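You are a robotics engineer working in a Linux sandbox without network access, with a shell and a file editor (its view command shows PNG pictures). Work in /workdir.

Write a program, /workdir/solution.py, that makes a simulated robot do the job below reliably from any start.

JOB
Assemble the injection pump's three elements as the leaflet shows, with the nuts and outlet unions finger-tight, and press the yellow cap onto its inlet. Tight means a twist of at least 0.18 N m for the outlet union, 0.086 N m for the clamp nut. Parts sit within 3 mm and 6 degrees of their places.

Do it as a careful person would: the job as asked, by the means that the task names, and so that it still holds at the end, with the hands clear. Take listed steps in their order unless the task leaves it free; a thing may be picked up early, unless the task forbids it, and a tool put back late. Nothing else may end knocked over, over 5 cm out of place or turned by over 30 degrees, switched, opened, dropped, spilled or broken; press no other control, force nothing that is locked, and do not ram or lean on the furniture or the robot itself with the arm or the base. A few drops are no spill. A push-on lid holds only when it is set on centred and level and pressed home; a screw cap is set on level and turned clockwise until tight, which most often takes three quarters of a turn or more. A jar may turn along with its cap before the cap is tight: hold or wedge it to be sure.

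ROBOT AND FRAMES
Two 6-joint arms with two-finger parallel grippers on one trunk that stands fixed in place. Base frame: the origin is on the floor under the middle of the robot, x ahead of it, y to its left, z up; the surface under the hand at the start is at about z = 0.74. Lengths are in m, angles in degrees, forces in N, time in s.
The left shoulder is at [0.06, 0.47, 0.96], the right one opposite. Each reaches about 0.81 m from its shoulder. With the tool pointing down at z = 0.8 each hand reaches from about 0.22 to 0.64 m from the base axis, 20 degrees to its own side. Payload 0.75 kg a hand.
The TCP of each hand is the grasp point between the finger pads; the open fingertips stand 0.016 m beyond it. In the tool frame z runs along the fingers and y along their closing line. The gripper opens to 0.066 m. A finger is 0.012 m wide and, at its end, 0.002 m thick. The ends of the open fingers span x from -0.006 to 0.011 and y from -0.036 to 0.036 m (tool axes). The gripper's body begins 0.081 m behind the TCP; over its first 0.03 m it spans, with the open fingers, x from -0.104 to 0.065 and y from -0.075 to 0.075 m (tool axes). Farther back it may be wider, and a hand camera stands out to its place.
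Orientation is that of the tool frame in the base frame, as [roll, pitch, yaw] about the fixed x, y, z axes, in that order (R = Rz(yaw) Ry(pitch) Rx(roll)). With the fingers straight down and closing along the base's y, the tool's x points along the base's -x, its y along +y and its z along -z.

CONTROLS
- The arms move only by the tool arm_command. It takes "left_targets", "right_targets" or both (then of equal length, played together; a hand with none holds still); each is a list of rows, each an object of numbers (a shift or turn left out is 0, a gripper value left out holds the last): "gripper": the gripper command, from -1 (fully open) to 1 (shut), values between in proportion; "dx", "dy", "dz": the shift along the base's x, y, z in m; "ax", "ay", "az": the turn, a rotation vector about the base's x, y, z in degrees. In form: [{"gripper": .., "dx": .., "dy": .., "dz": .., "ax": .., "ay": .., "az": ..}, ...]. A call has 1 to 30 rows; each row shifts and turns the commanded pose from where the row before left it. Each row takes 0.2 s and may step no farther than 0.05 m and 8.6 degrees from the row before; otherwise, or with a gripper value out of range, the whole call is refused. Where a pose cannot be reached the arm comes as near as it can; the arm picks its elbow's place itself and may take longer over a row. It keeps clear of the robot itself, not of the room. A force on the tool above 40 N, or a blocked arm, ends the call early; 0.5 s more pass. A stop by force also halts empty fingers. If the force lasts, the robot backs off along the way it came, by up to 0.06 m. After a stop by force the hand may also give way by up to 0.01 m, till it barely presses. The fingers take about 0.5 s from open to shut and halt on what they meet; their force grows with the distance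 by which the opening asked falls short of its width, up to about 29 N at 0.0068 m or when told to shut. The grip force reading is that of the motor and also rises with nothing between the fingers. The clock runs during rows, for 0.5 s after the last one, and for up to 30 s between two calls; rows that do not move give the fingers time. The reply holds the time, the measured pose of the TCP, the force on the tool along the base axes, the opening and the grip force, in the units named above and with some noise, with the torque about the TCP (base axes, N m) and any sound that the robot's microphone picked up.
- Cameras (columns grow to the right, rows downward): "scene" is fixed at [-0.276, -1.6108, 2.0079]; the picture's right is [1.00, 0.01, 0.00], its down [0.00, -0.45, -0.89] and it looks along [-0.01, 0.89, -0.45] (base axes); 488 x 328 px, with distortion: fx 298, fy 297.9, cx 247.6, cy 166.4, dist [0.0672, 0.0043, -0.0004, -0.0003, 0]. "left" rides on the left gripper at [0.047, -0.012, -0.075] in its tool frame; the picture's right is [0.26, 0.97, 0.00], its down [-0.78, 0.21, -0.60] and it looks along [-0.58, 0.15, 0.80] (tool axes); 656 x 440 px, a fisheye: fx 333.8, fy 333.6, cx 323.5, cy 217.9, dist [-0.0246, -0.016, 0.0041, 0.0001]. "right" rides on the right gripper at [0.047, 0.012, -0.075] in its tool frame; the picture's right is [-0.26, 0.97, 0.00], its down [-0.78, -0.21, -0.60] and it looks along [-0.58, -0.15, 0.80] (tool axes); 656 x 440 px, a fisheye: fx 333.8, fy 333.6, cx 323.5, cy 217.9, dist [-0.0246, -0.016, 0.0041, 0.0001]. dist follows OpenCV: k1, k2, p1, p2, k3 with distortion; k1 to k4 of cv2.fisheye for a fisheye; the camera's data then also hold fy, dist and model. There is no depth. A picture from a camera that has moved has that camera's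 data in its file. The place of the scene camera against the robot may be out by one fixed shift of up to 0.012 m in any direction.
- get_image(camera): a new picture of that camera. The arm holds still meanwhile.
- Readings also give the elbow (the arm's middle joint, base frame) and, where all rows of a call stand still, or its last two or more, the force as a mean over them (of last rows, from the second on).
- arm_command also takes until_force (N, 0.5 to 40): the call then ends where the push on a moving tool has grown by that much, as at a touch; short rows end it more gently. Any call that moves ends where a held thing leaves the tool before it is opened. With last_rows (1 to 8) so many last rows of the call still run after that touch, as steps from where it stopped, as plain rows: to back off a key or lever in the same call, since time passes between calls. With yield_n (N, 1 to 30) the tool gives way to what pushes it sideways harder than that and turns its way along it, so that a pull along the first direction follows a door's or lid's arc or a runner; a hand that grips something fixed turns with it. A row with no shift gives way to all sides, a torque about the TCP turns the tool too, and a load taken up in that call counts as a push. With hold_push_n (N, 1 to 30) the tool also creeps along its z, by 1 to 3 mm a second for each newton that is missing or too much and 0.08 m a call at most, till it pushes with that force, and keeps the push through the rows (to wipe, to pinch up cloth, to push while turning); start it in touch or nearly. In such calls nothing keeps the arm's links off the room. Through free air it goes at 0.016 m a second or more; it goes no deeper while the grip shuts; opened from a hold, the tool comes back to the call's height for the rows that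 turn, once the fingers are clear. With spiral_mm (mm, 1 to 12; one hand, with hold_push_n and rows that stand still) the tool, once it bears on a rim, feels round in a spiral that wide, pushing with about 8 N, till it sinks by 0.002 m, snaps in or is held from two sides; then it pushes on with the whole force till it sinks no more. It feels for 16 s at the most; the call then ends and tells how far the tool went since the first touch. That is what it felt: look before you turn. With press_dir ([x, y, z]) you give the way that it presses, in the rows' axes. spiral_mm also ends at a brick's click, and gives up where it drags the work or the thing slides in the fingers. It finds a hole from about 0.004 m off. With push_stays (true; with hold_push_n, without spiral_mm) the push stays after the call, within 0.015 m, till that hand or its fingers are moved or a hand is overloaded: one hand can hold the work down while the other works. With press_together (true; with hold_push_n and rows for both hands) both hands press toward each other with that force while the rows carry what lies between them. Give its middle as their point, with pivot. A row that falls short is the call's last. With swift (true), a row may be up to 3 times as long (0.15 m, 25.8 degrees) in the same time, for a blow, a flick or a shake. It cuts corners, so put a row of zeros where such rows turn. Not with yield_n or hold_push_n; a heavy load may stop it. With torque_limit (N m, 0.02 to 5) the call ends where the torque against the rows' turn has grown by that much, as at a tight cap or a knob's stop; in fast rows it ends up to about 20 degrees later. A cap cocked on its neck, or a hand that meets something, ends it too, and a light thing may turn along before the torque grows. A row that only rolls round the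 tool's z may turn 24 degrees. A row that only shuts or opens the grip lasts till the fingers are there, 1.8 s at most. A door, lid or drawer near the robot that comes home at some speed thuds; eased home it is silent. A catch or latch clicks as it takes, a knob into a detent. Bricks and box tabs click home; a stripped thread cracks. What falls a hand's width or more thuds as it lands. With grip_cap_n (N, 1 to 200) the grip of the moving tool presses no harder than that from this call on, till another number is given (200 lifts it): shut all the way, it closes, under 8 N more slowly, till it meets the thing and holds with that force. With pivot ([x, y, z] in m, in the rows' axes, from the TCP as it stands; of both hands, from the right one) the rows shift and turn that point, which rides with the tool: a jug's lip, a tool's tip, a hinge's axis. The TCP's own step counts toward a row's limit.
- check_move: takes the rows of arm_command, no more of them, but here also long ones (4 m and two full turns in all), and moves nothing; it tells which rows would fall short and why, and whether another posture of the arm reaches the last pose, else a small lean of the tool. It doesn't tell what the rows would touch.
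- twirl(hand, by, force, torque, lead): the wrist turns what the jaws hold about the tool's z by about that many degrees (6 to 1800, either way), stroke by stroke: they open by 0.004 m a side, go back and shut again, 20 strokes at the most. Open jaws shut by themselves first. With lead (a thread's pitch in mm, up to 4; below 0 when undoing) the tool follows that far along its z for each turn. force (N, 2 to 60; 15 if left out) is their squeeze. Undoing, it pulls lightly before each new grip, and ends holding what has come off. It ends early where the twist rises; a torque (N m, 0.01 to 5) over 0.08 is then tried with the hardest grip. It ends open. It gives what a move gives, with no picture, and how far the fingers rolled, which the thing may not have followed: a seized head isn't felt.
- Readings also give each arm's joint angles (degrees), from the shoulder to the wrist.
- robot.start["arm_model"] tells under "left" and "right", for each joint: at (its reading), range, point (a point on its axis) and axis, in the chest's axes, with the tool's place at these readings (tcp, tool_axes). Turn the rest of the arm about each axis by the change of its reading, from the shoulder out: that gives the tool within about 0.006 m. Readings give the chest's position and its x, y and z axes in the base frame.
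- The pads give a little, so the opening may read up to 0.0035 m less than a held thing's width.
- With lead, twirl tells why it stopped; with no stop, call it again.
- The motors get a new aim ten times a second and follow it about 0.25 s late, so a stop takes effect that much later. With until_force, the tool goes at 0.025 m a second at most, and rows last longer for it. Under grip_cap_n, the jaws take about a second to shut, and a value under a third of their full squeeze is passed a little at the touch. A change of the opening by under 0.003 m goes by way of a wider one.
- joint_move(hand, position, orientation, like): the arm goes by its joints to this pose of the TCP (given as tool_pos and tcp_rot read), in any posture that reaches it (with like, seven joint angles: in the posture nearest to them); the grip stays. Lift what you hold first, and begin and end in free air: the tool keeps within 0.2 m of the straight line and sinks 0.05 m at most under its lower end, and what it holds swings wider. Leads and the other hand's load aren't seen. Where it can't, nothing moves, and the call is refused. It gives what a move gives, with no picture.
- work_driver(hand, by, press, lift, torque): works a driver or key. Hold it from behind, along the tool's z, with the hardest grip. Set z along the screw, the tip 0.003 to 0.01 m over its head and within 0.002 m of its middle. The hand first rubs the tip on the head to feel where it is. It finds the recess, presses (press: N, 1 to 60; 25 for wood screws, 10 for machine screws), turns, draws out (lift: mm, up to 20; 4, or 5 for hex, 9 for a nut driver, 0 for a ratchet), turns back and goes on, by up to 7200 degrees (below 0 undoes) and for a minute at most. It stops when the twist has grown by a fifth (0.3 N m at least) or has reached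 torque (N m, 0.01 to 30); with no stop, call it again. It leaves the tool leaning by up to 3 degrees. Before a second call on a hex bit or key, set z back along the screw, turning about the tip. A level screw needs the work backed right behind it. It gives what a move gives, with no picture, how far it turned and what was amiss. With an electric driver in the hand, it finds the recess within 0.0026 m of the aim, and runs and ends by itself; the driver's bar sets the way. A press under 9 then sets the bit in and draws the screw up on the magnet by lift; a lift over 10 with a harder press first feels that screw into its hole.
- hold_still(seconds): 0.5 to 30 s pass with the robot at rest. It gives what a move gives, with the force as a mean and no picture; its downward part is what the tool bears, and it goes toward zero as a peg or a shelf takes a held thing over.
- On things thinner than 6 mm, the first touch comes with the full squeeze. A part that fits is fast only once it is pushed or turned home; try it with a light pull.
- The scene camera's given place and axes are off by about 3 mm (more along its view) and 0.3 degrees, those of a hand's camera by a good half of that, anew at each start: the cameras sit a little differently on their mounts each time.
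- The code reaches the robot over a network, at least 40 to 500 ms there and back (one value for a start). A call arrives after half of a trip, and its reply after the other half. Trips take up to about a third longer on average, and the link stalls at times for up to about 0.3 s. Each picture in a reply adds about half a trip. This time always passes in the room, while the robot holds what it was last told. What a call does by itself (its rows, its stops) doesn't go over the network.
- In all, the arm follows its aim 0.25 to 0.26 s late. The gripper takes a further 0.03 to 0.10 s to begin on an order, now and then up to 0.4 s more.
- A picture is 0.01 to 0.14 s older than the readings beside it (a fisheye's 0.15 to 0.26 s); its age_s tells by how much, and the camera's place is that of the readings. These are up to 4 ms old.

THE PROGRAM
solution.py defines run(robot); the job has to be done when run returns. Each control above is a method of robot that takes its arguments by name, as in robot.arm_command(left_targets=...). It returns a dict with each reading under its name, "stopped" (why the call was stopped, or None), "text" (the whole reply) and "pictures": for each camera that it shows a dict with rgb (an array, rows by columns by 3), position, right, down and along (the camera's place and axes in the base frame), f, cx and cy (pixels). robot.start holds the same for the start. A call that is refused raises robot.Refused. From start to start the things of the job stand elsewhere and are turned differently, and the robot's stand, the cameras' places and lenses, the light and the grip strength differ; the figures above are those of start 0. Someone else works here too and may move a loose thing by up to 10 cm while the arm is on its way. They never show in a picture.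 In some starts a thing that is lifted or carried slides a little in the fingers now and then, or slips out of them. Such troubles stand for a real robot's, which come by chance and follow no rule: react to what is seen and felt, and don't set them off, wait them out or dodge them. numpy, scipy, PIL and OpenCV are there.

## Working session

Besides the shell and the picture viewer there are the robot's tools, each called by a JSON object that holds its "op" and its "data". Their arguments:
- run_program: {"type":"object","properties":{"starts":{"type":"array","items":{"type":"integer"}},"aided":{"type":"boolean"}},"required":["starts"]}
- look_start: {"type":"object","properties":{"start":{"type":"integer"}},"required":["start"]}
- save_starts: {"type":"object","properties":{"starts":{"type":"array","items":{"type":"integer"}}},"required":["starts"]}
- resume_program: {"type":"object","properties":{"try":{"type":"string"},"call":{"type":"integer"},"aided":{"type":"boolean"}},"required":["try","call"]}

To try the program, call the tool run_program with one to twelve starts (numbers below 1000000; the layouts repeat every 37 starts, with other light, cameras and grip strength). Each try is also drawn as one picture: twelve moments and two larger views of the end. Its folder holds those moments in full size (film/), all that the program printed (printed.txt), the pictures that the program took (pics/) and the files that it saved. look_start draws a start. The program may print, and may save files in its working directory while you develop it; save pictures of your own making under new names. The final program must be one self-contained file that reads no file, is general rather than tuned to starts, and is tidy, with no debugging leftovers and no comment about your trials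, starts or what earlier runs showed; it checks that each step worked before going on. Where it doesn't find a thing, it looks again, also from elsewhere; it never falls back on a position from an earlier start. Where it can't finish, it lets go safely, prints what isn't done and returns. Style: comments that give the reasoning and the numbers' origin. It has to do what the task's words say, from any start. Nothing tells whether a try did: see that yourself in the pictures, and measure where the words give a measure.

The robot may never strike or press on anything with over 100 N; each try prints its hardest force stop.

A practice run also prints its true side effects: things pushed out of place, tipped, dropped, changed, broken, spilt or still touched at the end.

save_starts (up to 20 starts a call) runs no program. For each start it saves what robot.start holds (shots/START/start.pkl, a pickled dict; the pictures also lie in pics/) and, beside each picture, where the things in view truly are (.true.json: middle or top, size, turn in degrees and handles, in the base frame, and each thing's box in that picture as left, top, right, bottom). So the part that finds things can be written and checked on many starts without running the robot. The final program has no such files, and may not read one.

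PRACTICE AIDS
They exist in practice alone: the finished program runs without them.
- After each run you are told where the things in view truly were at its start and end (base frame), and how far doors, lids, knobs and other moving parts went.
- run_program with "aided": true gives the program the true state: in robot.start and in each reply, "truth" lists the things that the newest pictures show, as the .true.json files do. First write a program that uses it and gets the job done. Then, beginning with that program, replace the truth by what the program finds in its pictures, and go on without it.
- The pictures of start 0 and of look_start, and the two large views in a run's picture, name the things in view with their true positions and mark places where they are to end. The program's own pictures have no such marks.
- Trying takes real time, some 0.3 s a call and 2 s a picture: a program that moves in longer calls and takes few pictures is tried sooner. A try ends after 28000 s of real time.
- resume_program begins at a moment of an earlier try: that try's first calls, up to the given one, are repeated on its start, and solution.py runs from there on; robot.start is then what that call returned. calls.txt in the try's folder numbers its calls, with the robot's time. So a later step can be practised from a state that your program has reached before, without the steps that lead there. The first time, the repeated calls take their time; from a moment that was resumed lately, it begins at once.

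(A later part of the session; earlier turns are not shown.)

```bash
cd /workdir; cat src/42_search.py src/50_bench.py
```

```text
# ---------------------------------------------------------------- finding the parts

WAYS = 8        # edge directions told apart


def edge_maps(view):
    """Per edge direction, how clearly (in per cent) such an edge runs through or next to each pixel."""
    dx, dy = (cv2.Sobel(view.smooth, -1, *order, scale=1 / 8) for order in ((1, 0), (0, 1)))
    xx, xy, yy = (dx * dx).mean(2), (dx * dy).mean(2), (dy * dy).mean(2)
    maps = []
    for angle in np.arange(WAYS) * np.pi / WAYS:
        across = xx * np.sin(angle) ** 2 - xy * np.sin(2 * angle) + yy * np.cos(angle) ** 2
        maps.append(cv2.GaussianBlur(np.float32((across / (xx + yy + 3.0 ** 2)) ** 3), (0, 0), 0.7))
    # Clutter answers in all directions at once, which must not count.
    return np.int8(np.rint(100 * (np.array(maps) - np.mean(maps, 0))))


def edge_evidence(view, maps, pixels, runs):
    """Summed answer of the edge maps at these edge points, and how many of them are in sight."""
    column, row = np.moveaxis(np.clip(np.rint(pixels).astype(int), 0, np.array(maps.shape[:0:-1]) - 1), -1, 0)
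    way = np.rint(np.arctan2(runs[..., 1], runs[..., 0]) * WAYS / np.pi).astype(int) % WAYS
    shown = view.clear[row, column]
    return np.array([(maps[way, row, column] * shown).sum(-1) / 100, shown.sum(-1)]) / pixels.shape[-2]


@functools.lru_cache(None)
def outline(kind, laid_out, slope):
    """Edges of a part taken as round, about its middle, seen from this slope to its end faces."""
    middle, way = kind.height / 2 * UP, rot_y(-slope)[:, 0]
    points, tangents = visible_edges(kind.sign + kind.holder * laid_out, middle + 0.25 * way, 3 * MM)
    return points - middle, tangents, (points - middle) @ way


def round_evidence(view, maps, kind, laid_out, middles, axis):
    """Evidence for a part with its middle at each of these points and its axis this way."""
    back = view.camera[:3, 3] - middles
    distance, toward = np.linalg.norm(back, axis=1), back - np.outer(back @ axis, axis)
    toward /= np.linalg.norm(toward, axis=1)[:, None] + 1e-9
    anchors = view.project(middles)
    scale = np.stack([view.project(middles + MM * way) - anchors
                      for way in (toward, np.cross(axis, toward), axis)], 1) / MM
    slopes = np.rint(np.arcsin(back @ axis / distance) / (8 * DEG)) * 8 * DEG
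    evidence = np.zeros((2, len(middles)))
    for slope in np.unique(slopes):
        chosen = slopes == slope
        points, tangents, nearer = outline(kind, laid_out, slope)
        offsets = points @ scale[chosen] / (1 - nearer / distance[chosen, None])[..., None]
        evidence[:, chosen] = edge_evidence(view, maps, anchors[chosen, None] + offsets, tangents @ scale[chosen])
    return evidence


class Part:
    def __init__(self, kind, placed):
        self.kind, self.pose = kind, placed

    @property
    def middle(self):
        return apply(self.pose, self.kind.height / 2 * UP)

    @property
    def stands(self):
        return tilt_of(self.pose) < 10 * DEG

    def prior(self):
        """What is known of its pose when it has just been spotted."""
        if self.stands:
            return firm([3 * MM, 3 * MM, 1 * MM], 0.2 * DEG, 6 * DEG)
        return about(firm([3 * MM, 3 * MM, 1.5 * MM], 4 * DEG, 6 * DEG), np.eye(3), self.middle - self.pose[:3, 3])


class Scan:
    """A search of the table in a set of views."""

    CELL = 2.5 * MM

    def __init__(self, views, pump, low=(0.26, -0.58), high=(0.78, 0.58)):
        self.views, self.maps = views, {view: edge_maps(view) for view in views}
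        self.busy = {view: cv2.blur(np.uint8(maps.max(0)), (17, 17)) for view, maps in self.maps.items()}
        axes = [np.arange(a, b, self.CELL) for a, b in zip(low, high)]
        self.grid = np.stack(np.meshgrid(*axes, [TABLE], indexing='ij'), -1)[:, :, 0]
        self.others = [(PUMP_BODY, pump)]
        # A part may also have fallen onto the pump's base plate.
        self.grid[self.under(PUMP_BODY[:1], pump, 0), 2] += PUMP_BODY[0].high - PUMP_BODY[0].low
        self.free = ~self.under(PUMP_BODY[1:], pump)

    def under(self, prisms, placed, margin=5 * MM):
        """The cells that a body stands on or over."""
        cells = np.zeros(self.grid.shape[:2], bool)
        for prism in prisms:
            level = apply(placed, [*prism.at, (prism.low + prism.high) / 2]) * UP
            cells |= prism.distance(apply(inverse(placed), self.grid * (1 - UP) + level)) < margin
        return cells

    def claim(self, part, holder=()):
        """Keep a part's cells out of the further search. Tells whether it was not taken for another one."""
        cell = np.rint((part.middle - self.grid[0, 0])[:2] / self.CELL).astype(int)
        free = self.free[tuple(np.clip(cell, 0, np.array(self.free.shape) - 1))]
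        if free:
            self.free &= ~self.under([*part.kind.shape, *holder], part.pose)
        return free

    def sight(self, middles):
        """Per view, the weight of its say on each point, and whether it shows anything but table there."""
        weights, busy = np.zeros((2, len(self.views), len(middles)), np.float32)
        for k, view in enumerate(self.views):
            eye = view.camera[:3, 3]
            distance = np.linalg.norm(middles - eye, axis=1)
            near = np.flatnonzero(distance < 0.4)
            pixels = view.project(middles[near])
            weights[k, near] = view.shows(pixels) * (0.25 / distance[near]) ** 2
            busy[k, near] = view.sample(self.busy[view], pixels) > 6
            near = np.flatnonzero(busy[k] * weights[k])
            for prisms, placed in self.others:
                weights[k, near] *= ~hidden_by(prisms, placed, middles[near], eye)
        return weights, busy

    def guesses(self, kind, stance, count):
        """The poses in this stance that look most like the part, over all views, each with its score."""
        laid_out, part = stance is kind.stances[0], Part(kind, stance)
        middles = self.grid[self.free] + part.middle * UP
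        weights, busy = self.sight(middles)
        likely = np.flatnonzero((weights * busy).sum(0) > 0.5 * weights.sum(0))
        # On its side, turns that move its ends by a cell each.
        yaws = np.arange(0, 2 * np.pi, min(2 * self.CELL / kind.height, 15 * DEG)) if abs(stance[2, 2]) < 0.9 else [0]
        total = np.zeros((len(yaws), 2, len(likely)))
        for view, weight, shows in zip(self.views, weights[:, likely], busy[:, likely]):
            total[:, 1] += weight * (1 - shows)
            chosen = np.flatnonzero(weight * shows)
            for row, yaw in zip(total, yaws):
                row[:, chosen] += weight[chosen] * round_evidence(view, self.maps[view], kind, laid_out,
                                                                  middles[likely[chosen]], rot_z(yaw) @ stance[:3, 2])
        scores = total[:, 0] / (total[:, 1] + 0.5)
        score, cells = np.zeros(self.free.shape), tuple(np.argwhere(self.free)[likely].T)
        score[cells] = scores.max(0)
        peaks = np.flatnonzero(((score == cv2.dilate(score, np.ones((7, 7)))) & (score > 0.07))[cells])
        peaks = sorted(peaks, key=lambda peak: -scores[:, peak].max())[:count]
        return [(scores[:, peak].max(), pose(middles[likely[peak]], rot_z(yaws[scores[:, peak].argmax()]))
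                 @ pose(-part.middle) @ stance) for peak in peaks]

    def best_turn(self, views, kind, shape, placed):
        """The pose turned about the part's own axis so that it suits the edges in the views best."""
        def evidence(turned):
            total = np.zeros(2)
            for view in views:
                _, pixels, normals = edge_rows(view, shape, turned)
                if len(pixels):
                    total += edge_evidence(view, self.maps[view], pixels, normals[:, ::-1] * [1, -1]) * len(pixels)
            return total[0] / (total[1] + 20)

        turns = np.arange(0, max(kind.period, DEG), max(2.5 * MM / kind.radius, 2 * DEG))
        return max((placed @ spun(angle) for angle in turns), key=evidence)

    def candidates(self, kind, stances, count):
        """What may be parts of a kind in these stances, each with how convincing it is."""
        for stance in stances:
            shape = kind.shape + kind.holder * (stance is kind.stances[0])
            for score, placed in self.guesses(kind, stance, count + 5 * len(stances)):
                part = Part(kind, placed)
                views = nearest(self.views, part.middle)
                if views and colour_suits(views, part):
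                    fit = Fit(views, shape, self.best_turn(views[:2], kind, shape, placed), part.prior(),
                              self.others, reaches=(4, 3, 2))
                    if fit.sure(0.38, 15):
                        yield fit.match + score, Part(kind, fit.pose), stance is kind.stances[0]


def nearest(views, point):
    """The three views that show a point from closest."""
    return sorted((view for view in views if view.shows(view.project(point[None]))[0]),
                  key=lambda view: np.linalg.norm(view.camera[:3, 3] - point))[:3]


def tint(views, part):
    """Warmth (red against blue) and brightness of a part, as logarithms relative to the table."""
    kind = part.kind
    ring = along_ring((0, 0), 0.33 * kind.width, 0, 1)[0]
    points = apply(part.pose, np.vstack([ring + share * kind.height * UP for share in (0.6, 0.85)]))
    colours = [np.zeros((0, 3))]
    for view in views:
        pixels = view.project(points)
        colours.append(np.log((view.sample(view.smooth, pixels)[view.shows(pixels)] + 8) / (view.table_colour() + 8)))
    red, green, blue = np.vstack(colours).T
    return (np.percentile(red - blue, 100 if kind is CAP else 50), np.median(green)) if len(red) else (np.nan, np.nan)


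def colour_suits(views, part):
    values = tint(views, part)
    return bool(((part.kind.look[:, 0] < values) & (values < part.kind.look[:, 1])).all())


# ---------------------------------------------------------------- the bench: what stands where, and ways between

def room(points, bodies, enough, floor=TABLE):
    """Per set of points (last axes: points, xyz), the distance to the table or the nearest body, up to enough."""
    flat = points.reshape(-1, 3)
    least = np.minimum(points[..., 2] - floor, enough).ravel()
    low, high = flat.min(0), flat.max(0)
    for prisms, placed in bodies:
        axis = placed[:3, 2]
        for prism in prisms:
            if isinstance(prism, Mark):
                continue
            middle = apply(placed, [*prism.at, (prism.low + prism.high) / 2])
            reach = (prism.high - prism.low) / 2 * np.abs(axis) + prism.extent * np.sqrt(1.0001 - axis ** 2) + enough
            if np.all((low - reach < middle) & (middle < high + reach)):
                near = np.flatnonzero(flat[:, 2] < middle[2] + reach[2])
                near = near[np.all(np.abs(flat[near] - middle) < reach, axis=1)]
                least[near] = np.minimum(least[near], prism.distance(apply(inverse(placed), flat[near])))
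    return least.reshape(points.shape[:-1]).min(-1)


def comfortable(q, slack=0):
    """Whether a posture keeps off the joint stops, the straight elbow and the straight wrist."""
    return q is not None and bool(np.all((q + slack > np.radians([-160, -95, 33, -165, 12, -165]))
                                         & (q - slack < np.radians([160, 67, 170, 165, 120, 165]))))


def facing(target, heading, lean, roll, distance):
    """A tool pose from which the camera sees the target just below the fingertips."""
    axes = leaning(heading, lean) @ rot_z(roll)
    return pose(target - axes @ (distance * rot_y(-18 * DEG)[:, 2] + [0.047, 0, -0.075]), axes)


class Bench:
    """What the robot knows of the table, and moves that keep clear of it all."""

    def __init__(self, robot):
        self.arms = {hand: Arm(robot, hand) for hand in HANDS}
        self.calibration = Calibration(self.arms.values())
        self.loose = []
        self.layout = []                # the parts as they were laid out, which tells where their holders are
        self.first_views = []           # the table as it was before the work
        self.unfound = {}               # what the last hunt left missing
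        self.refuted = []               # parts that a search gave, but that a close look did not find
        self.built = {}                 # per place on the pump, the part there with its pose in the pump's frame
        self.assembly = PUMP            # the pump with these, as one shape
        self.focus = np.array([0.5, 0, TABLE])      # where the work last was, and a search begins

    @property
    def pump(self):
        return self.calibration.pump

    def record(self, place, part):
        """Note the part at a place, or None. Only those that fit snugly give edges to go by."""
        self.built = {where: what for where, what in {**self.built, place: part}.items() if what}
        self.assembly = PUMP + [prism.moved(each.pose, plain=each.kind not in (BARREL, SEAT))
                                for each in self.built.values() for prism in each.kind.shape]

    def bodies(self, but=None):
        return (([] if self.pump is None else [(self.assembly, self.pump)])
                + [(part.kind.holder, part.pose) for part in self.layout]
                + [(part.kind.shape, part.pose) for part in self.loose if part is not but])

    def room_along(self, arm, tools, opening):
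        points = gripper_points(round(opening, 3))
        if arm.held:
            points = np.vstack([points, apply(arm.held.pose, arm.held.kind.points)])
        return room(np.array([apply(tool, points) for tool in tools]), self.bodies(), 30 * MM)

    def use(self, hand):
        """The arm of this hand, once the other one is out of its way."""
        self.park(self.other(self.arms[hand]))
        return self.arms[hand]

    def other(self, arm):
        return self.arms[HANDS[arm.hand == 'left']]

    def park(self, arm):
        if not arm.parked:
            self.travel(arm, pose(SHOULDER[arm.hand] * [0, 0.9, 0] + [0.28, 0, TABLE + 0.29], leaning(0, 0)))
            arm.parked = True

    def travel(self, arm, tool, opening=None):
        """Swing to a pose by the joints, in as high an arc as it takes to clear everything."""
        goal, start, arcs = arm.path_for([tool])[0], arm.q, []
        for rise in np.array([0, 3, 6, 10, 15, 21, 28]) * DEG:
            share = eased(int((np.abs(goal - start).max() + 2 * rise) / ((4.5 if arm.held else 6) * DEG)) + 4)[:, None]
            across = share ** 2 * (3 - 2 * share) if rise else share
            path = start + across * (goal - start) - rise * np.sin(np.pi * share) * np.eye(6)[1]
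            tools = [arm.tool_at(q, arm.errors) for q in np.vstack([start, path])]
            free = self.room_along(arm, tools, max(arm.width, opening or 0))
            places = np.array([each[:3, 3] for each in tools])
            # 25 mm of room for the arm's lag, except near the ends, where it moves slowly.
            needed = np.minimum.reduce([free[end] - 2 * MM + 0.2 * np.linalg.norm(places - places[end], axis=1)
                                        for end in (0, -1)])
            arcs.append(((free - np.minimum(needed, 25 * MM)).min(), path))
            if arcs[-1][0] >= 0:
                break
        spare, path = max(arcs, key=lambda arc: arc[0])
        higher = lifted(arm.tool, 50 * MM)
        if spare < 0 and higher[2, 3] < TABLE + 0.2 and comfortable(arm.joints_for(higher)):
            arm.glide(higher)
            return self.travel(arm, tool, opening)
        note('travel short of room', spare / MM) if spare < 0 else None
        arm.opening, arm.trim = arm.opening if opening is None else opening, np.zeros(6)
        arm.follow(path)

    def survey_poses(self, hand, shifted=False):
        """Views from 0.2 m over the arm's side of the table: high enough for the tallest thing."""
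        side = -MIRROR[hand]
        spots = [(0.38, 0.22, 0), (0.38, 0.39, 0), (0.48, 0.39, 5), (0.58, 0.39, 12), (0.58, 0.22, 15), (0.48, 0.21, 5)]
        if shifted:
            spots = [(0.33, 0.08, 0), (0.33, 0.3, 0), (0.42, 0.49, 0), (0.56, 0.48, 10), (0.62, 0.31, 20), (0.52, 0.3, 5)]
        return [pose([x, side * y, TABLE + 0.21], leaning(0, lean * DEG)) for x, y, lean in spots]

    def pictures(self, arm, tools):
        views = []
        for tool in tools:
            self.travel(arm, tool, FULL_OPENING)
            views.append(arm.look())
        return views

    def sight_pump(self, arm, view):
        """Calibrate on one more picture of the bare pump."""
        view.camera = arm.tool_at(view.q, arm.errors) @ arm.mount
        fit = spot_pump(view, self.pump)
        if fit:
            self.calibration.add(arm, view, fit)
            self.calibration.solve(afresh=True)
        return bool(fit)

    def calibrate(self, hand):
        """Survey one side of the table and calibrate that arm on the pump. Gives the survey's views."""
        arm, side = self.use(hand), -MIRROR[hand]
        views = self.pictures(arm, self.survey_poses(hand))
        if not arm.measure_mount(views):
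            views += self.pictures(arm, self.survey_poses(hand, shifted=True))
            arm.measure_mount(views)
        views += self.pictures(arm, [pose([0.38, 0.07 * side, TABLE + 0.23], leaning(0, 0))])
        for x, y, heading in ((0.47, 0.1, -15), (0.4, 0.05, -30), (0.5, 0.25, -10), (0.45, -0.02, -45)):
            if self.pump is None:
                tool = pose([x, y * side, TABLE + 0.28], leaning(heading * side * DEG, 27 * DEG))
                self.sight_pump(arm, self.pictures(arm, [tool])[0])
        if self.pump is None:
            raise Trouble('the pump was not found')
        # Widely different wrist postures tell the joints' offsets apart.
        middle, missed, seen = self.pump[:3, 3], [], 0
        for swing, lean, roll in ((0, 35, -35), (28, 44, 0), (-18, 46, -10), (-25, 38, 30), (15, 38, 30), (10, 42, -20)):
            tool = facing(middle, bearing(hand, middle) + side * swing * DEG, lean * DEG, side * roll * DEG, 0.215)
            if seen < 4 and comfortable(arm.joints_for(tool)):
                missed += self.pictures(arm, [tool])
                # A picture that gave nothing may do so now that the camera's pose is known better.
                left = [view for view in missed[::-1] if not self.sight_pump(arm, view)]
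                seen, missed = seen + len(missed) - len(left), left
        if seen < 3:
            raise Trouble('the %s arm could not be calibrated on the pump' % hand)
        return views

    def survey(self):
        views = {hand: self.calibrate(hand) for hand in HANDS}
        for hand, arm in self.arms.items():
            for view in views[hand]:
                view.camera = arm.tool_at(view.q, arm.errors) @ arm.mount
        self.search(views['left'] + views['right'], 0)
        self.hunt()
        self.first_views = views['left'] + views['right']

    def missing(self):
        """Per kind, how many parts are unaccounted for."""
        known = [*self.loose, *self.built.values(), *(arm.held for arm in self.arms.values() if arm.held)]
        counts = {kind: kind.count - sum(part.kind is kind for part in known) for kind in KINDS}
        return {kind: count for kind, count in counts.items() if count > 0}

    def doubt(self, part):
        """What speaks against a find: a close look refuted it, or its edges were there from the first."""
        def among(parts):
            return sum(old.kind is part.kind and np.linalg.norm(old.middle - part.middle) < 8 * MM for old in parts)

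        views = [] if among(self.layout) else nearest(self.first_views, part.middle)
        before = Fit(views, part.kind.shape, part.pose, part.prior(), [(PUMP_BODY, self.pump)], reaches=(3, 2)).match
        # Some parts look much the same either way up, and far more often they are upright.
        return 0.15 * among(self.refuted) + max(before - 0.2, 0) + 0.1 * (tilt_of(part.pose) > 135 * DEG)

    def search(self, views, least):
        """Take note of the missing parts that these views show at least so convincingly.

        At first all are as they were laid out; later they may have fallen."""
        scan = Scan(views, self.pump)
        for part in self.loose:
            scan.claim(part)
        for kind, count in self.missing().items():
            found = [(rating - self.doubt(part), part, laid_out) for rating, part, laid_out
                     in scan.candidates(kind, kind.stances if self.first_views else kind.stances[:1], count)]
            for rating, part, laid_out in sorted(found, key=lambda entry: -entry[0]):
                note('  candidate', kind.name, rating, self.doubt(part), part.middle / MM, tilt_of(part.pose) / DEG, Truth(views, kind, part.pose, self)) if least else None
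                if rating > least and kind in self.missing() and scan.claim(part, kind.holder * laid_out):
                    note('found', kind.name, rating, part.middle / MM) if least else None
                    self.loose.append(part)
                    self.layout += [Part(kind, part.pose)] * laid_out

    def hunt(self):
        """Look for what is missing in ever more pictures, beginning where the work last was.

        Until the whole table has been seen, only a clear find counts."""
        posts = [(hand, tool) for hand in HANDS for tool in self.survey_poses(hand) + self.survey_poses(hand, True)]
        posts.sort(key=lambda post: np.linalg.norm(post[1][:2, 3] - self.focus[:2] + [0.04, 0]))
        views = []
        for batch, least in ((posts[:4], 0.6), (posts[4:12], 0.55), (posts[12:], 0.42)):
            if self.missing():
                for hand, tool in sorted(batch, key=lambda post: post[0]):
                    views += self.pictures(self.use(hand), [tool])
                self.search(views, least)
        self.unfound = self.missing()
```

```bash
cd /workdir; cat src/55_plan.py src/60_handle.py
```

```text
# ---------------------------------------------------------------- choosing how to grip

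SPARE = 14 * MM         # how much wider than a part the jaws open
STAND_OFF = 65 * MM     # from here the camera sees a part whole, just below the fingertips
STROKE = 60 * DEG       # from one pair of a hexagon's flats to the next
SPINS = np.arange(36) * 10 * DEG

# grip: the tool's pose in the part's frame. width: the part's between the pads. goal: its pose when put down.
Plan = collections.namedtuple('Plan', 'merit arm part grip width goal')


def best(plans):
    """The plan of the highest merit, or one with no arm if none will do."""
    return max([Plan(-np.inf, *[None] * 5), *plans], key=lambda plan: plan.merit)


def backed(tool, distance):
    return tool @ pose((0, 0, -distance))


def heading_of(tool):
    return np.arctan2(-tool[0, 1], tool[1, 1])


def grips(kind, anyhow):
    """Ways to grip a part: tool pose, width, and turns of that round the part, each with what speaks against it.

    To be fitted, a part is held near its top with the camera underneath, and a hexagon by its flats.
    Just to be moved or stood up, it may be held anyhow."""
    if kind is PLATE:
        # Across the plate near its middle, or its weight would swing it. The hand leans along it, and to fit
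        # it also to the side, which keeps the shoulder off its stop. On the bare table it has to grip high.
        ways = itertools.product((-6, -10, -14), (0, 5.5), (50, 46, 54), (10, 6, 14))
        for offset, height, lean, side in [(0, 5.5, lean, 0) for lean in range(0, 51, 10)] if anyhow else ways:
            grip = pose(np.array([0, offset, height]) * MM, rot_y(-side * DEG) @ leaning(90 * DEG, lean * DEG))
            against = (abs(offset + 6) + height + abs(lean - 50) + abs(side - 10)) / 3 * (not anyhow)
            yield grip @ pose(-PAD), kind.width, [(0, against), (np.pi, against)]
        return
    for rank, (height, width) in enumerate(kind.holds if anyhow else kind.holds[:1]):
        leans = range(15, 56, 5)
        if anyhow:      # from the end that the hold is nearer to, or from the side
            leans = [*range(-50, 65, 5), 75, 90] if height > 0.4 * kind.height else range(125, 181, 10)
        askew = np.abs(wrap(SPINS, STROKE)) / DEG * (kind.period == STROKE and rank == 0)
        for lean in leans:
            # The steeper the camera looks down, the better it sees into holes.
            against = min(abs(lean - 15) / 15, 2.5) - 1 + 2 * rank + askew / 5
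            spins = [pair for pair, off in zip(zip(SPINS, against), askew) if anyhow or off < 1]
            yield pose(height * UP, leaning(0, lean * DEG)) @ pose(-PAD), width, spins


class Planner(Bench):
    """Rates ways to pick a part up and put it down."""

    def clearance(self, tools, opening, but=None):
        points = gripper_points(round(opening, 3))
        floor = TABLE - 5 * MM * (points[:, 2] > 0)       # only the fingertips may brush the table
        return room(np.array([apply(tool, points) for tool in tools]), self.bodies(but), 8 * MM, floor).min()

    def rate(self, arm, part, tool, width, rise=45 * MM, sweep=0):
        """Merit of a grip, with the ways there and away and with a sweep round the part's axis.

        It is the room for the gripper in mm, up to 8, less something for a stretched or twisted arm."""
        if tool[2, 2] > -np.cos(65 * DEG) or not comfortable(arm.joints_for(tool)):
            return -np.inf
        pad = pose(apply(tool, PAD))
        tools = [tool, backed(tool, 20 * MM), backed(tool, STAND_OFF), lifted(tool, rise)]
        tools += [pad @ spun(share * sweep) @ inverse(pad) @ tool for share in (-0.5, -0.25, 0.25, 0.5) if sweep]
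        joints = list(itertools.takewhile(comfortable, map(arm.joints_for, tools)))
        if len(joints) < len(tools):
            return -np.inf
        elbow, wrist = np.min(joints, 0)[[2, 4]] / DEG
        twist = abs(wrap(heading_of(tool) - bearing(arm.hand, tool[:3, 3]))) / DEG
        return (self.clearance(tools, width + SPARE, part) / MM
                + min(elbow - 50, 0) / 5 + min(wrist - 30, 0) / 8 - min(twist, 80) / 40)

    def plan(self, arm, part, goals, drawback, anyhow=False, **way):
        """The best way for an arm to take a part to one of the goals, turned about its own axis as need be."""
        options = []
        for grip, width, spins in grips(part.kind, anyhow):
            puts = [(self.rate(arm, part, goal @ grip, width, **way), goal) for goal in goals]
            puts = [(put, goal) for put, goal in puts if put > -3]
            for spin, against in spins if puts else ():
                pick = self.rate(arm, part, part.pose @ spun(spin) @ grip, width)
                options += [Plan(min(pick, put) + (pick + put) / 4 - against - drawback(goal @ spun(-spin)),
                                 arm, part, spun(spin) @ grip, width, goal @ spun(-spin))
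                            for put, goal in puts if pick > -3]
        return best(options)

    def plan_fitting(self, parts, place):
        """The best way to take one of these parts straight to a place on the pump."""
        def drawback(goal):
            return np.inf if place.kind.keyed and abs(wrap(yaw_of(inverse(home) @ goal), np.pi)) > DEG else 0

        home = self.pump @ lifted(place.pose, 0 if place.pitch else place.stop)
        goals = [home @ spun(spin) for spin in (SPINS[::18] if place.kind is PLATE else SPINS)]
        return best(self.plan(arm, part, goals, drawback, rise=place.entry + 12 * MM, sweep=STROKE * bool(place.pitch))
                    for arm in self.arms.values() for part in parts)

    def free_spot(self, part):
        """A bare spot in the middle of the table, where both arms reach well."""
        def clearance(spot):
            points = apply(pose(spot + 10 * MM * UP, self.pump[:3, :3]), part.kind.points * [1, 1, 0])
            return room(points, self.bodies(part), 70 * MM, floor=0)

        return max((np.array([x, y, TABLE]) for y in (0.02, -0.02, 0.06, -0.07, 0.11, -0.12) for x in (0.38, 0.35)),
                   key=clearance)

    def rests(self, part, on_side, spin=0):
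        """Poses in which a part can be put down: upright, and perhaps on its side with this spin's heading down.

        The plate has its rack instead, where the fingers can reach below it."""
        kind, spot, stances = part.kind, self.free_spot(part), [np.eye(4)]
        if on_side and kind is not PLATE:
            stances.append(kind.stances[1] @ spun(-90 * DEG - spin))
        return ([pose(spot, self.pump[:3, :3] @ rot_z(yaw)) @ pose(Part(kind, stance).middle * (UP - 1)) @ stance
                 for stance in stances for yaw in SPINS[::2]]
                + [rack.pose @ spun(half) for rack in self.layout if rack.kind is kind is PLATE for half in (0, np.pi)])

    def plan_shift(self, part):
        """The best way to make a part handier. That is upright at the free spot, and turned as on the pump.

        It may take a step on its side to get there, best with its foot pointing away from the robot."""
        def disorder(placed):
            if kind is PLATE and placed[2, 3] > TABLE + 10 * MM:        # on its rack
                return -4
            away = 4 * (np.linalg.norm((Part(kind, placed).middle - spot)[:2]) > 40 * MM)
            if Part(kind, placed).stands:
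                return away + kind.keyed * abs(wrap(yaw_of(inverse(self.pump) @ placed), np.pi)) / (15 * DEG)
            return away + 16 + 4 * placed[0, 2] + 12 * (tilt_of(placed) > 135 * DEG)

        def drawback(goal):
            return disorder(goal) if disorder(goal) < present - 1 else np.inf

        kind, spot = part.kind, self.free_spot(part)
        present = np.inf if part.pose[2, 3] > self.pump[2, 3] - 50 * MM else disorder(part.pose)
        goals = self.rests(part, on_side=not part.stands) if present > 1 else []
        return best(self.plan(arm, part, goals, drawback, anyhow=True) for arm in self.arms.values())


# ---------------------------------------------------------------- picking a part up and putting it in

class Place:
    """Where a part belongs, in the pump's frame. Given in mm, kept in m.

    entry: the height above its home at which it can first touch something.
    stop: the height at which it is let go, or at which its thread takes.
    twist: the torque in N m that counts as tight."""

    def __init__(self, kind, x, y, z, entry, stop, pitch=0, twist=0):
        self.kind, self.pose = kind, pose(np.array([x, y, z]) * MM)
        self.entry, self.stop, self.pitch, self.twist = entry * MM, stop * MM, pitch * MM, twist
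        self.name = kind.name + (' at y = %d mm' % y if kind.count > 1 else '')


class Hands(Planner):
    """The moves that handle one part."""

    def inspect(self, view, part):
        """Measure a loose part anew from close up. Since it was last seen, it may have been moved."""
        kind = part.kind
        turns = (0, 20, -20) if kind.period == STROKE else (0,)
        starts = [start @ spun(angle * DEG) for angle in turns for start in around(part.pose, 3.5 * MM)]
        fit = best_fit([view], kind.shape, starts, part.prior(), self.bodies(part))
        note('inspect', gap(fit.pose, part.pose) * U6, fit.match, fit.count, Truth(view, kind, fit.pose, self))
        if not fit.sure(0.45, 15):
            self.loose.remove(part)
            self.refuted.append(part)
            raise Trouble('the %s is no longer where it was' % kind.name)
        for rack in self.layout:
            rack.pose = fit.pose if rack.pose is part.pose else rack.pose
        part.pose = fit.pose

    def fetch(self, plan):
        """Pick a part up. Gives the plan for the rest of its way."""
        arm, part, kind = self.use(plan.arm.hand), plan.part, plan.part.kind
        note('fetch', arm.hand, kind.name, plan.merit, np.arccos(-plan.grip[2, 2]) / DEG, heading_of(plan.goal @ plan.grip) / DEG, tilt_of(part.pose) / DEG, tilt_of(plan.goal) / DEG)
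        self.focus = part.middle
        self.travel(arm, backed(part.pose @ plan.grip, STAND_OFF), plan.width + SPARE)
        self.inspect(arm.look(), part)
        tool = part.pose @ plan.grip
        arm.glide(lifted(tool, 1 * MM), 7 * MM)
        arm.hone(tool, PAD, 1.2 * MM, 1.5 * MM)
        arm.rest()
        arm.jaws(0)
        note('closed', arm.width / MM, gap(arm.tool, tool) * U6)
        self.loose.remove(part)
        if not 0.5 < arm.width / plan.width < 1.5:
            self.refuted.append(part)
            raise Trouble('the jaws did not close on the %s as they should' % kind.name)
        # The jaws have centred it, and turned a hexagon to lie flat on them.
        held = inverse(arm.tool) @ part.pose
        held[1, 3] -= apply(held, apply(plan.grip, PAD))[1]
        turned = spun(wrap(heading_of(plan.grip), STROKE) * (kind.period == STROKE and plan.width == kind.width))
        arm.held = Part(kind, held @ turned)
        arm.glide(lifted(arm.tool, 40 * MM), 4 * MM)
        self.in_hand(arm, arm.look())
        return plan._replace(goal=plan.goal @ turned)

    def in_hand(self, arm, view):
        """Measure the held part. It can slide down between the pads, and a heavy one can swing there."""
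        kind, expected = arm.held.kind, arm.tool @ arm.held.pose
        across, pad = arm.tool[:3, 1], apply(arm.tool, PAD)
        ahead = np.cross(across, UP) / np.linalg.norm(np.cross(across, UP))
        axes = np.c_[ahead, across, np.cross(ahead, across)]
        prior = about(np.diag(1 / np.array([1 * MM, 0.25 * MM, 1.5 * MM, 1 * DEG, 2 * DEG, 2 * DEG]) ** 2),
                      axes, pad - expected[:3, 3])

        def starts(slides, swings):
            return [pose(pad + axes[:, 2] * slide * MM, turn(across * swing * DEG)) @ pose(-pad) @ expected
                    for swing in swings for slide in slides]

        whole = View(view.picture, view.camera)     # the part lies in front of the fingers
        fit = best_fit([whole], kind.shape, starts((0, -2, 2, -4, 4, -6, -8), [0]), prior)
        if fit.match < 0.5 and kind.mass > 0.1:
            fit = best_fit([whole], kind.shape, starts((0, -3, -6), sorted(range(-30, 31, 4), key=abs)), prior, fit=fit)
        note('in hand', gap(fit.pose, expected) * U6, fit.match, fit.count, Truth(view, kind, fit.pose, self))
        if fit.sure(0.38, 15):
            arm.held.pose = inverse(arm.tool) @ fit.pose
        return whole

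    def carry(self, arm, tool):
        """Take the held part to a pose over the pump.

        A barrel or union would bounce far, so it goes low and by the open front, where it stays within reach."""
        front = pose(-0.125 * self.pump[:3, 3] * (1 - UP) / np.linalg.norm(self.pump[:2, 3])) @ tool
        drops = np.arange((front @ arm.held.pose)[2, 3] - TABLE - 45 * MM, 0, -15 * MM)
        for porch in (lifted(front, -drop) for drop in drops if arm.held.kind in (BARREL, UNION)):
            if all(map(comfortable, map(arm.joints_for, (porch, front)))) and self.room_along(arm, [porch], arm.width) > 20 * MM:
                self.travel(arm, porch)
                self.travel(arm, front)
                break
        self.travel(arm, tool)

    def pump_in(self, view, part):
        """The pump's pose as this picture has it, which cancels what is left of the arm's errors here."""
        fit = Fit([view], self.assembly, self.pump, firm(1.5 * MM, 0.15 * DEG), [(part.kind.shape, part.pose)],
                  reaches=(6, 4, 3, 2))
        note('pump', gap(fit.pose, self.pump) * U6, fit.match, fit.count)
        return fit.pose if fit.sure(0.4, 60) else self.pump

    def peer(self, arm, place, swing):
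        """A picture of a place from some way off, from a direction swung out to the arm's side."""
        middle = apply(self.pump @ place.pose, (place.kind.height + place.entry / 2) * UP)
        heading = bearing(arm.hand, middle) - MIRROR[arm.hand] * swing
        return self.pictures(arm, [facing(middle, heading, 35 * DEG, 0, 0.235)])[0]

    def gauge(self, arm, place, both):
        """Measure the held part, and give the pump's pose as this arm has to go by it.

        One camera tells depth poorly, so the other one may be asked as well. The plate needs that one
        alone, as it hides the pump from the hand that holds it."""
        kind, pump, views = place.kind, self.pump, []
        view = arm.look()
        whole = self.in_hand(arm, view)
        held = Part(kind, arm.tool @ arm.held.pose)
        if kind is not PLATE:
            pump, views = self.pump_in(view, held), [whole]
        if both or kind is PLATE:
            view = self.peer(self.other(arm), place, 15 * DEG)
            self.use(arm.hand)
            view.camera = pump @ inverse(self.pump_in(view, held)) @ view.camera
            for hull in finger_hulls(arm.width):
                view.cover(apply(inverse(view.camera) @ arm.tool, hull), 1)
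            fit = best_fit(views + [view], kind.shape, around(held.pose, 2.5 * MM, (0, 1, 2)), firm(2 * MM, 1 * DEG),
                           [(self.assembly, pump)])
            note('watched', gap(fit.pose, held.pose) * U6, fit.match, fit.count)
            if fit.sure(0.4, 40):
                arm.held.pose = inverse(arm.tool) @ fit.pose
        return pump

    def set_down(self, arm, goal):
        """Put the held part on the table or its rack. One put on its side may roll, and is looked for again."""
        part = Part(arm.held.kind, goal)
        self.focus = part.middle
        self.travel(arm, lifted(goal, 30 * MM) @ inverse(arm.held.pose))
        self.in_hand(arm, arm.look())
        tool = goal @ inverse(arm.held.pose)
        arm.glide(lifted(tool, 6 * MM), 6 * MM)
        arm.hone(lifted(tool, 5 * MM), PAD, 1.5 * MM, 3 * MM)
        arm.glide(lifted(tool, -2.5 * MM), 3 * MM)
        placed = arm.tool @ arm.held.pose
        note('down', gap(placed, goal) * U6)
        self.let_go(arm)
        if part.stands:
            self.loose.append(Part(part.kind, pose([*placed[:2, 3], goal[2, 3]], rot_z(yaw_of(placed)))))

    def let_go(self, arm):
        arm.rest()
        arm.held = None
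        arm.jaws(min(arm.width + SPARE, FULL_OPENING))
        arm.glide(backed(arm.tool, STAND_OFF))

    def sink(self, arm, place, home):
        """Go down in stages, so that a part caught on a rim bears a few newtons only, and rub it free."""
        def height():
            return (arm.tool @ arm.held.pose)[2, 3] - home[2, 3]

        def tool(level):
            return lifted(home, level) @ inverse(arm.held.pose)

        arm.hone(tool(place.entry + 4 * MM), arm.held.pose[:3, 3], 0.6 * MM, 2 * MM, place.kind.radius * place.kind.keyed)
        radii, goal, lowest = [1 * MM, 1.7 * MM, 2.4 * MM], place.entry + 1 * MM, place.stop - 2 * MM
        while goal > lowest:
            goal = max(goal - 11 * MM, lowest)
            arm.glide(tool(goal), 2.5 * MM)
            note('  at', goal / MM, gap(arm.tool @ arm.held.pose, home)[:5] * U6[:5])
            while height() > goal + 4.5 * MM:
                if not radii:
                    return False
                self.rub(arm, tool(max(goal - 1 * MM, height() - 6 * MM)), radii.pop(0))
                arm.glide(tool(goal - 1 * MM), 2.5 * MM)
                note('  rubbed', gap(arm.tool @ arm.held.pose, home)[:5] * U6[:5])
        return True

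    def rub(self, arm, tool, radius):
        """Move the held part round in a small circle, turning it a little to and fro."""
        foot = pose(apply(tool, arm.held.pose[:3, 3]))
        twist = min(radius / arm.held.kind.radius, 3 * DEG) * arm.held.kind.keyed
        moves = [pose(radius * rot_z(a)[:, 0], rot_z(twist * np.sin(2.5 * a))) for a in np.arange(12) * 45 * DEG]
        arm.follow(arm.path_for(foot @ move @ inverse(foot) @ tool for move in moves))

    def locate(self, view, place):
        """The part's pose in the pump's frame if it is anywhere between its entry and its home, or None."""
        kind = place.kind
        pump = self.pump_in(view, Part(kind, self.pump @ place.pose))
        turns = np.arange(4) * STROKE / 4 if kind.period == STROKE else [0]
        starts = [pump @ lifted(place.pose, height) @ spun(yaw)
                  for height in np.arange(0, place.entry + 2 * MM, 2.5 * MM) for yaw in turns]
        fit = best_fit([view], kind.shape, starts, firm([1 * MM, 1 * MM, 1.5 * MM], 2 * DEG, 8 * DEG), [(self.assembly, pump)])
        note('locate', gap(inverse(pump) @ fit.pose, place.pose) * U6, fit.match, fit.count, Truth(view, kind, fit.pose, self))
        # The black barrel and the glossy union show their edges less clearly than the rest.
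        return inverse(pump) @ fit.pose if fit.sure(0.44 if kind in (BARREL, UNION) else 0.55, 35) else None

    def swing(self, arm, placed, grip, first, last):
        """Joint angles that carry a grip round its part's axis, from one angle to another."""
        rows = 2 + int(abs(last - first) / (14 * DEG))
        shares = (eased(rows) + np.linspace(0, 1, rows + 1)[1:]) / 2
        return arm.path_for(placed @ spun(first + share * (last - first)) @ grip for share in shares)

    def run_down(self, plan, place, height, first):
        """Turn a nut or union down its thread, flat by flat. Tells whether it came tight.

        height: about how far it has to go. first: the angle at which the jaws now meet its flats.
        The arm leans too far to use its roll joint, so the whole hand swings round the thread. When the
        part stops, its corners force the jaws apart, which takes the full grip times the length of a flat:
        0.2 N m for the nut and 0.4 N m for the union, twice what is asked. For the last strokes the hand
        goes in thirds, so as to stop at the first sign of that."""
        arm, kind, last, lift = plan.arm, place.kind, -STROKE / 2, 0
        for _ in range(int(6 * height / place.pitch) + 20):
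            placed, careful = lifted(plan.goal, max(height, 0) + lift), height < place.pitch / 2
            arm.rest()
            back = self.swing(arm, placed, plan.grip, wrap(heading_of(arm.tool) - heading_of(placed @ plan.grip)), first)
            on = [] if careful else self.swing(arm, placed, plan.grip, first, last)
            # The jaws take three rows to open clear of the corners, and three to shut.
            arm.play([arm.aim] + arm.aims_for(back + back[-1:] * 3 + on),
                     [kind.width + 11 * MM] * (len(back) + 3) + [0] * (len(on) + 1), swift=True)
            width, high = arm.width, apply(arm.tool, PAD)[2] - apply(placed @ plan.grip, PAD)[2] + lift
            note('~', height / MM, arm.width / MM, arm.reply[arm.hand + '_torque'][2], high / MM, lift / MM, Truth(arm, kind, plan.goal, self))
            if not 0.85 < width / kind.width < 1.25:
                return False        # the jaws are not on the hexagon
            angles = np.linspace(first, last, 2 + int((first - last) / (21 * DEG)))
            for before, after in zip(angles, angles[1:]) if careful else ():
                arm.follow(self.swing(arm, placed, plan.grip, before, after))
                torque = arm.reply[arm.hand + '_torque'][2]
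                note('   ~', arm.width / MM, torque)
                # While the part turns freely, the width keeps within 0.3 mm and friction reads as under 0.2 N m.
                if arm.width > width + 0.45 * MM or torque > 0.2 + 1.2 * place.twist:
                    return True
                if arm.width < 0.85 * kind.width:
                    break
                width = min(width, arm.width)
            height -= place.pitch * (first - last) / (2 * np.pi)
            first, lift = STROKE / 2, np.clip(lift - 0.5 * high, -4 * MM, 4 * MM)
        return False
```

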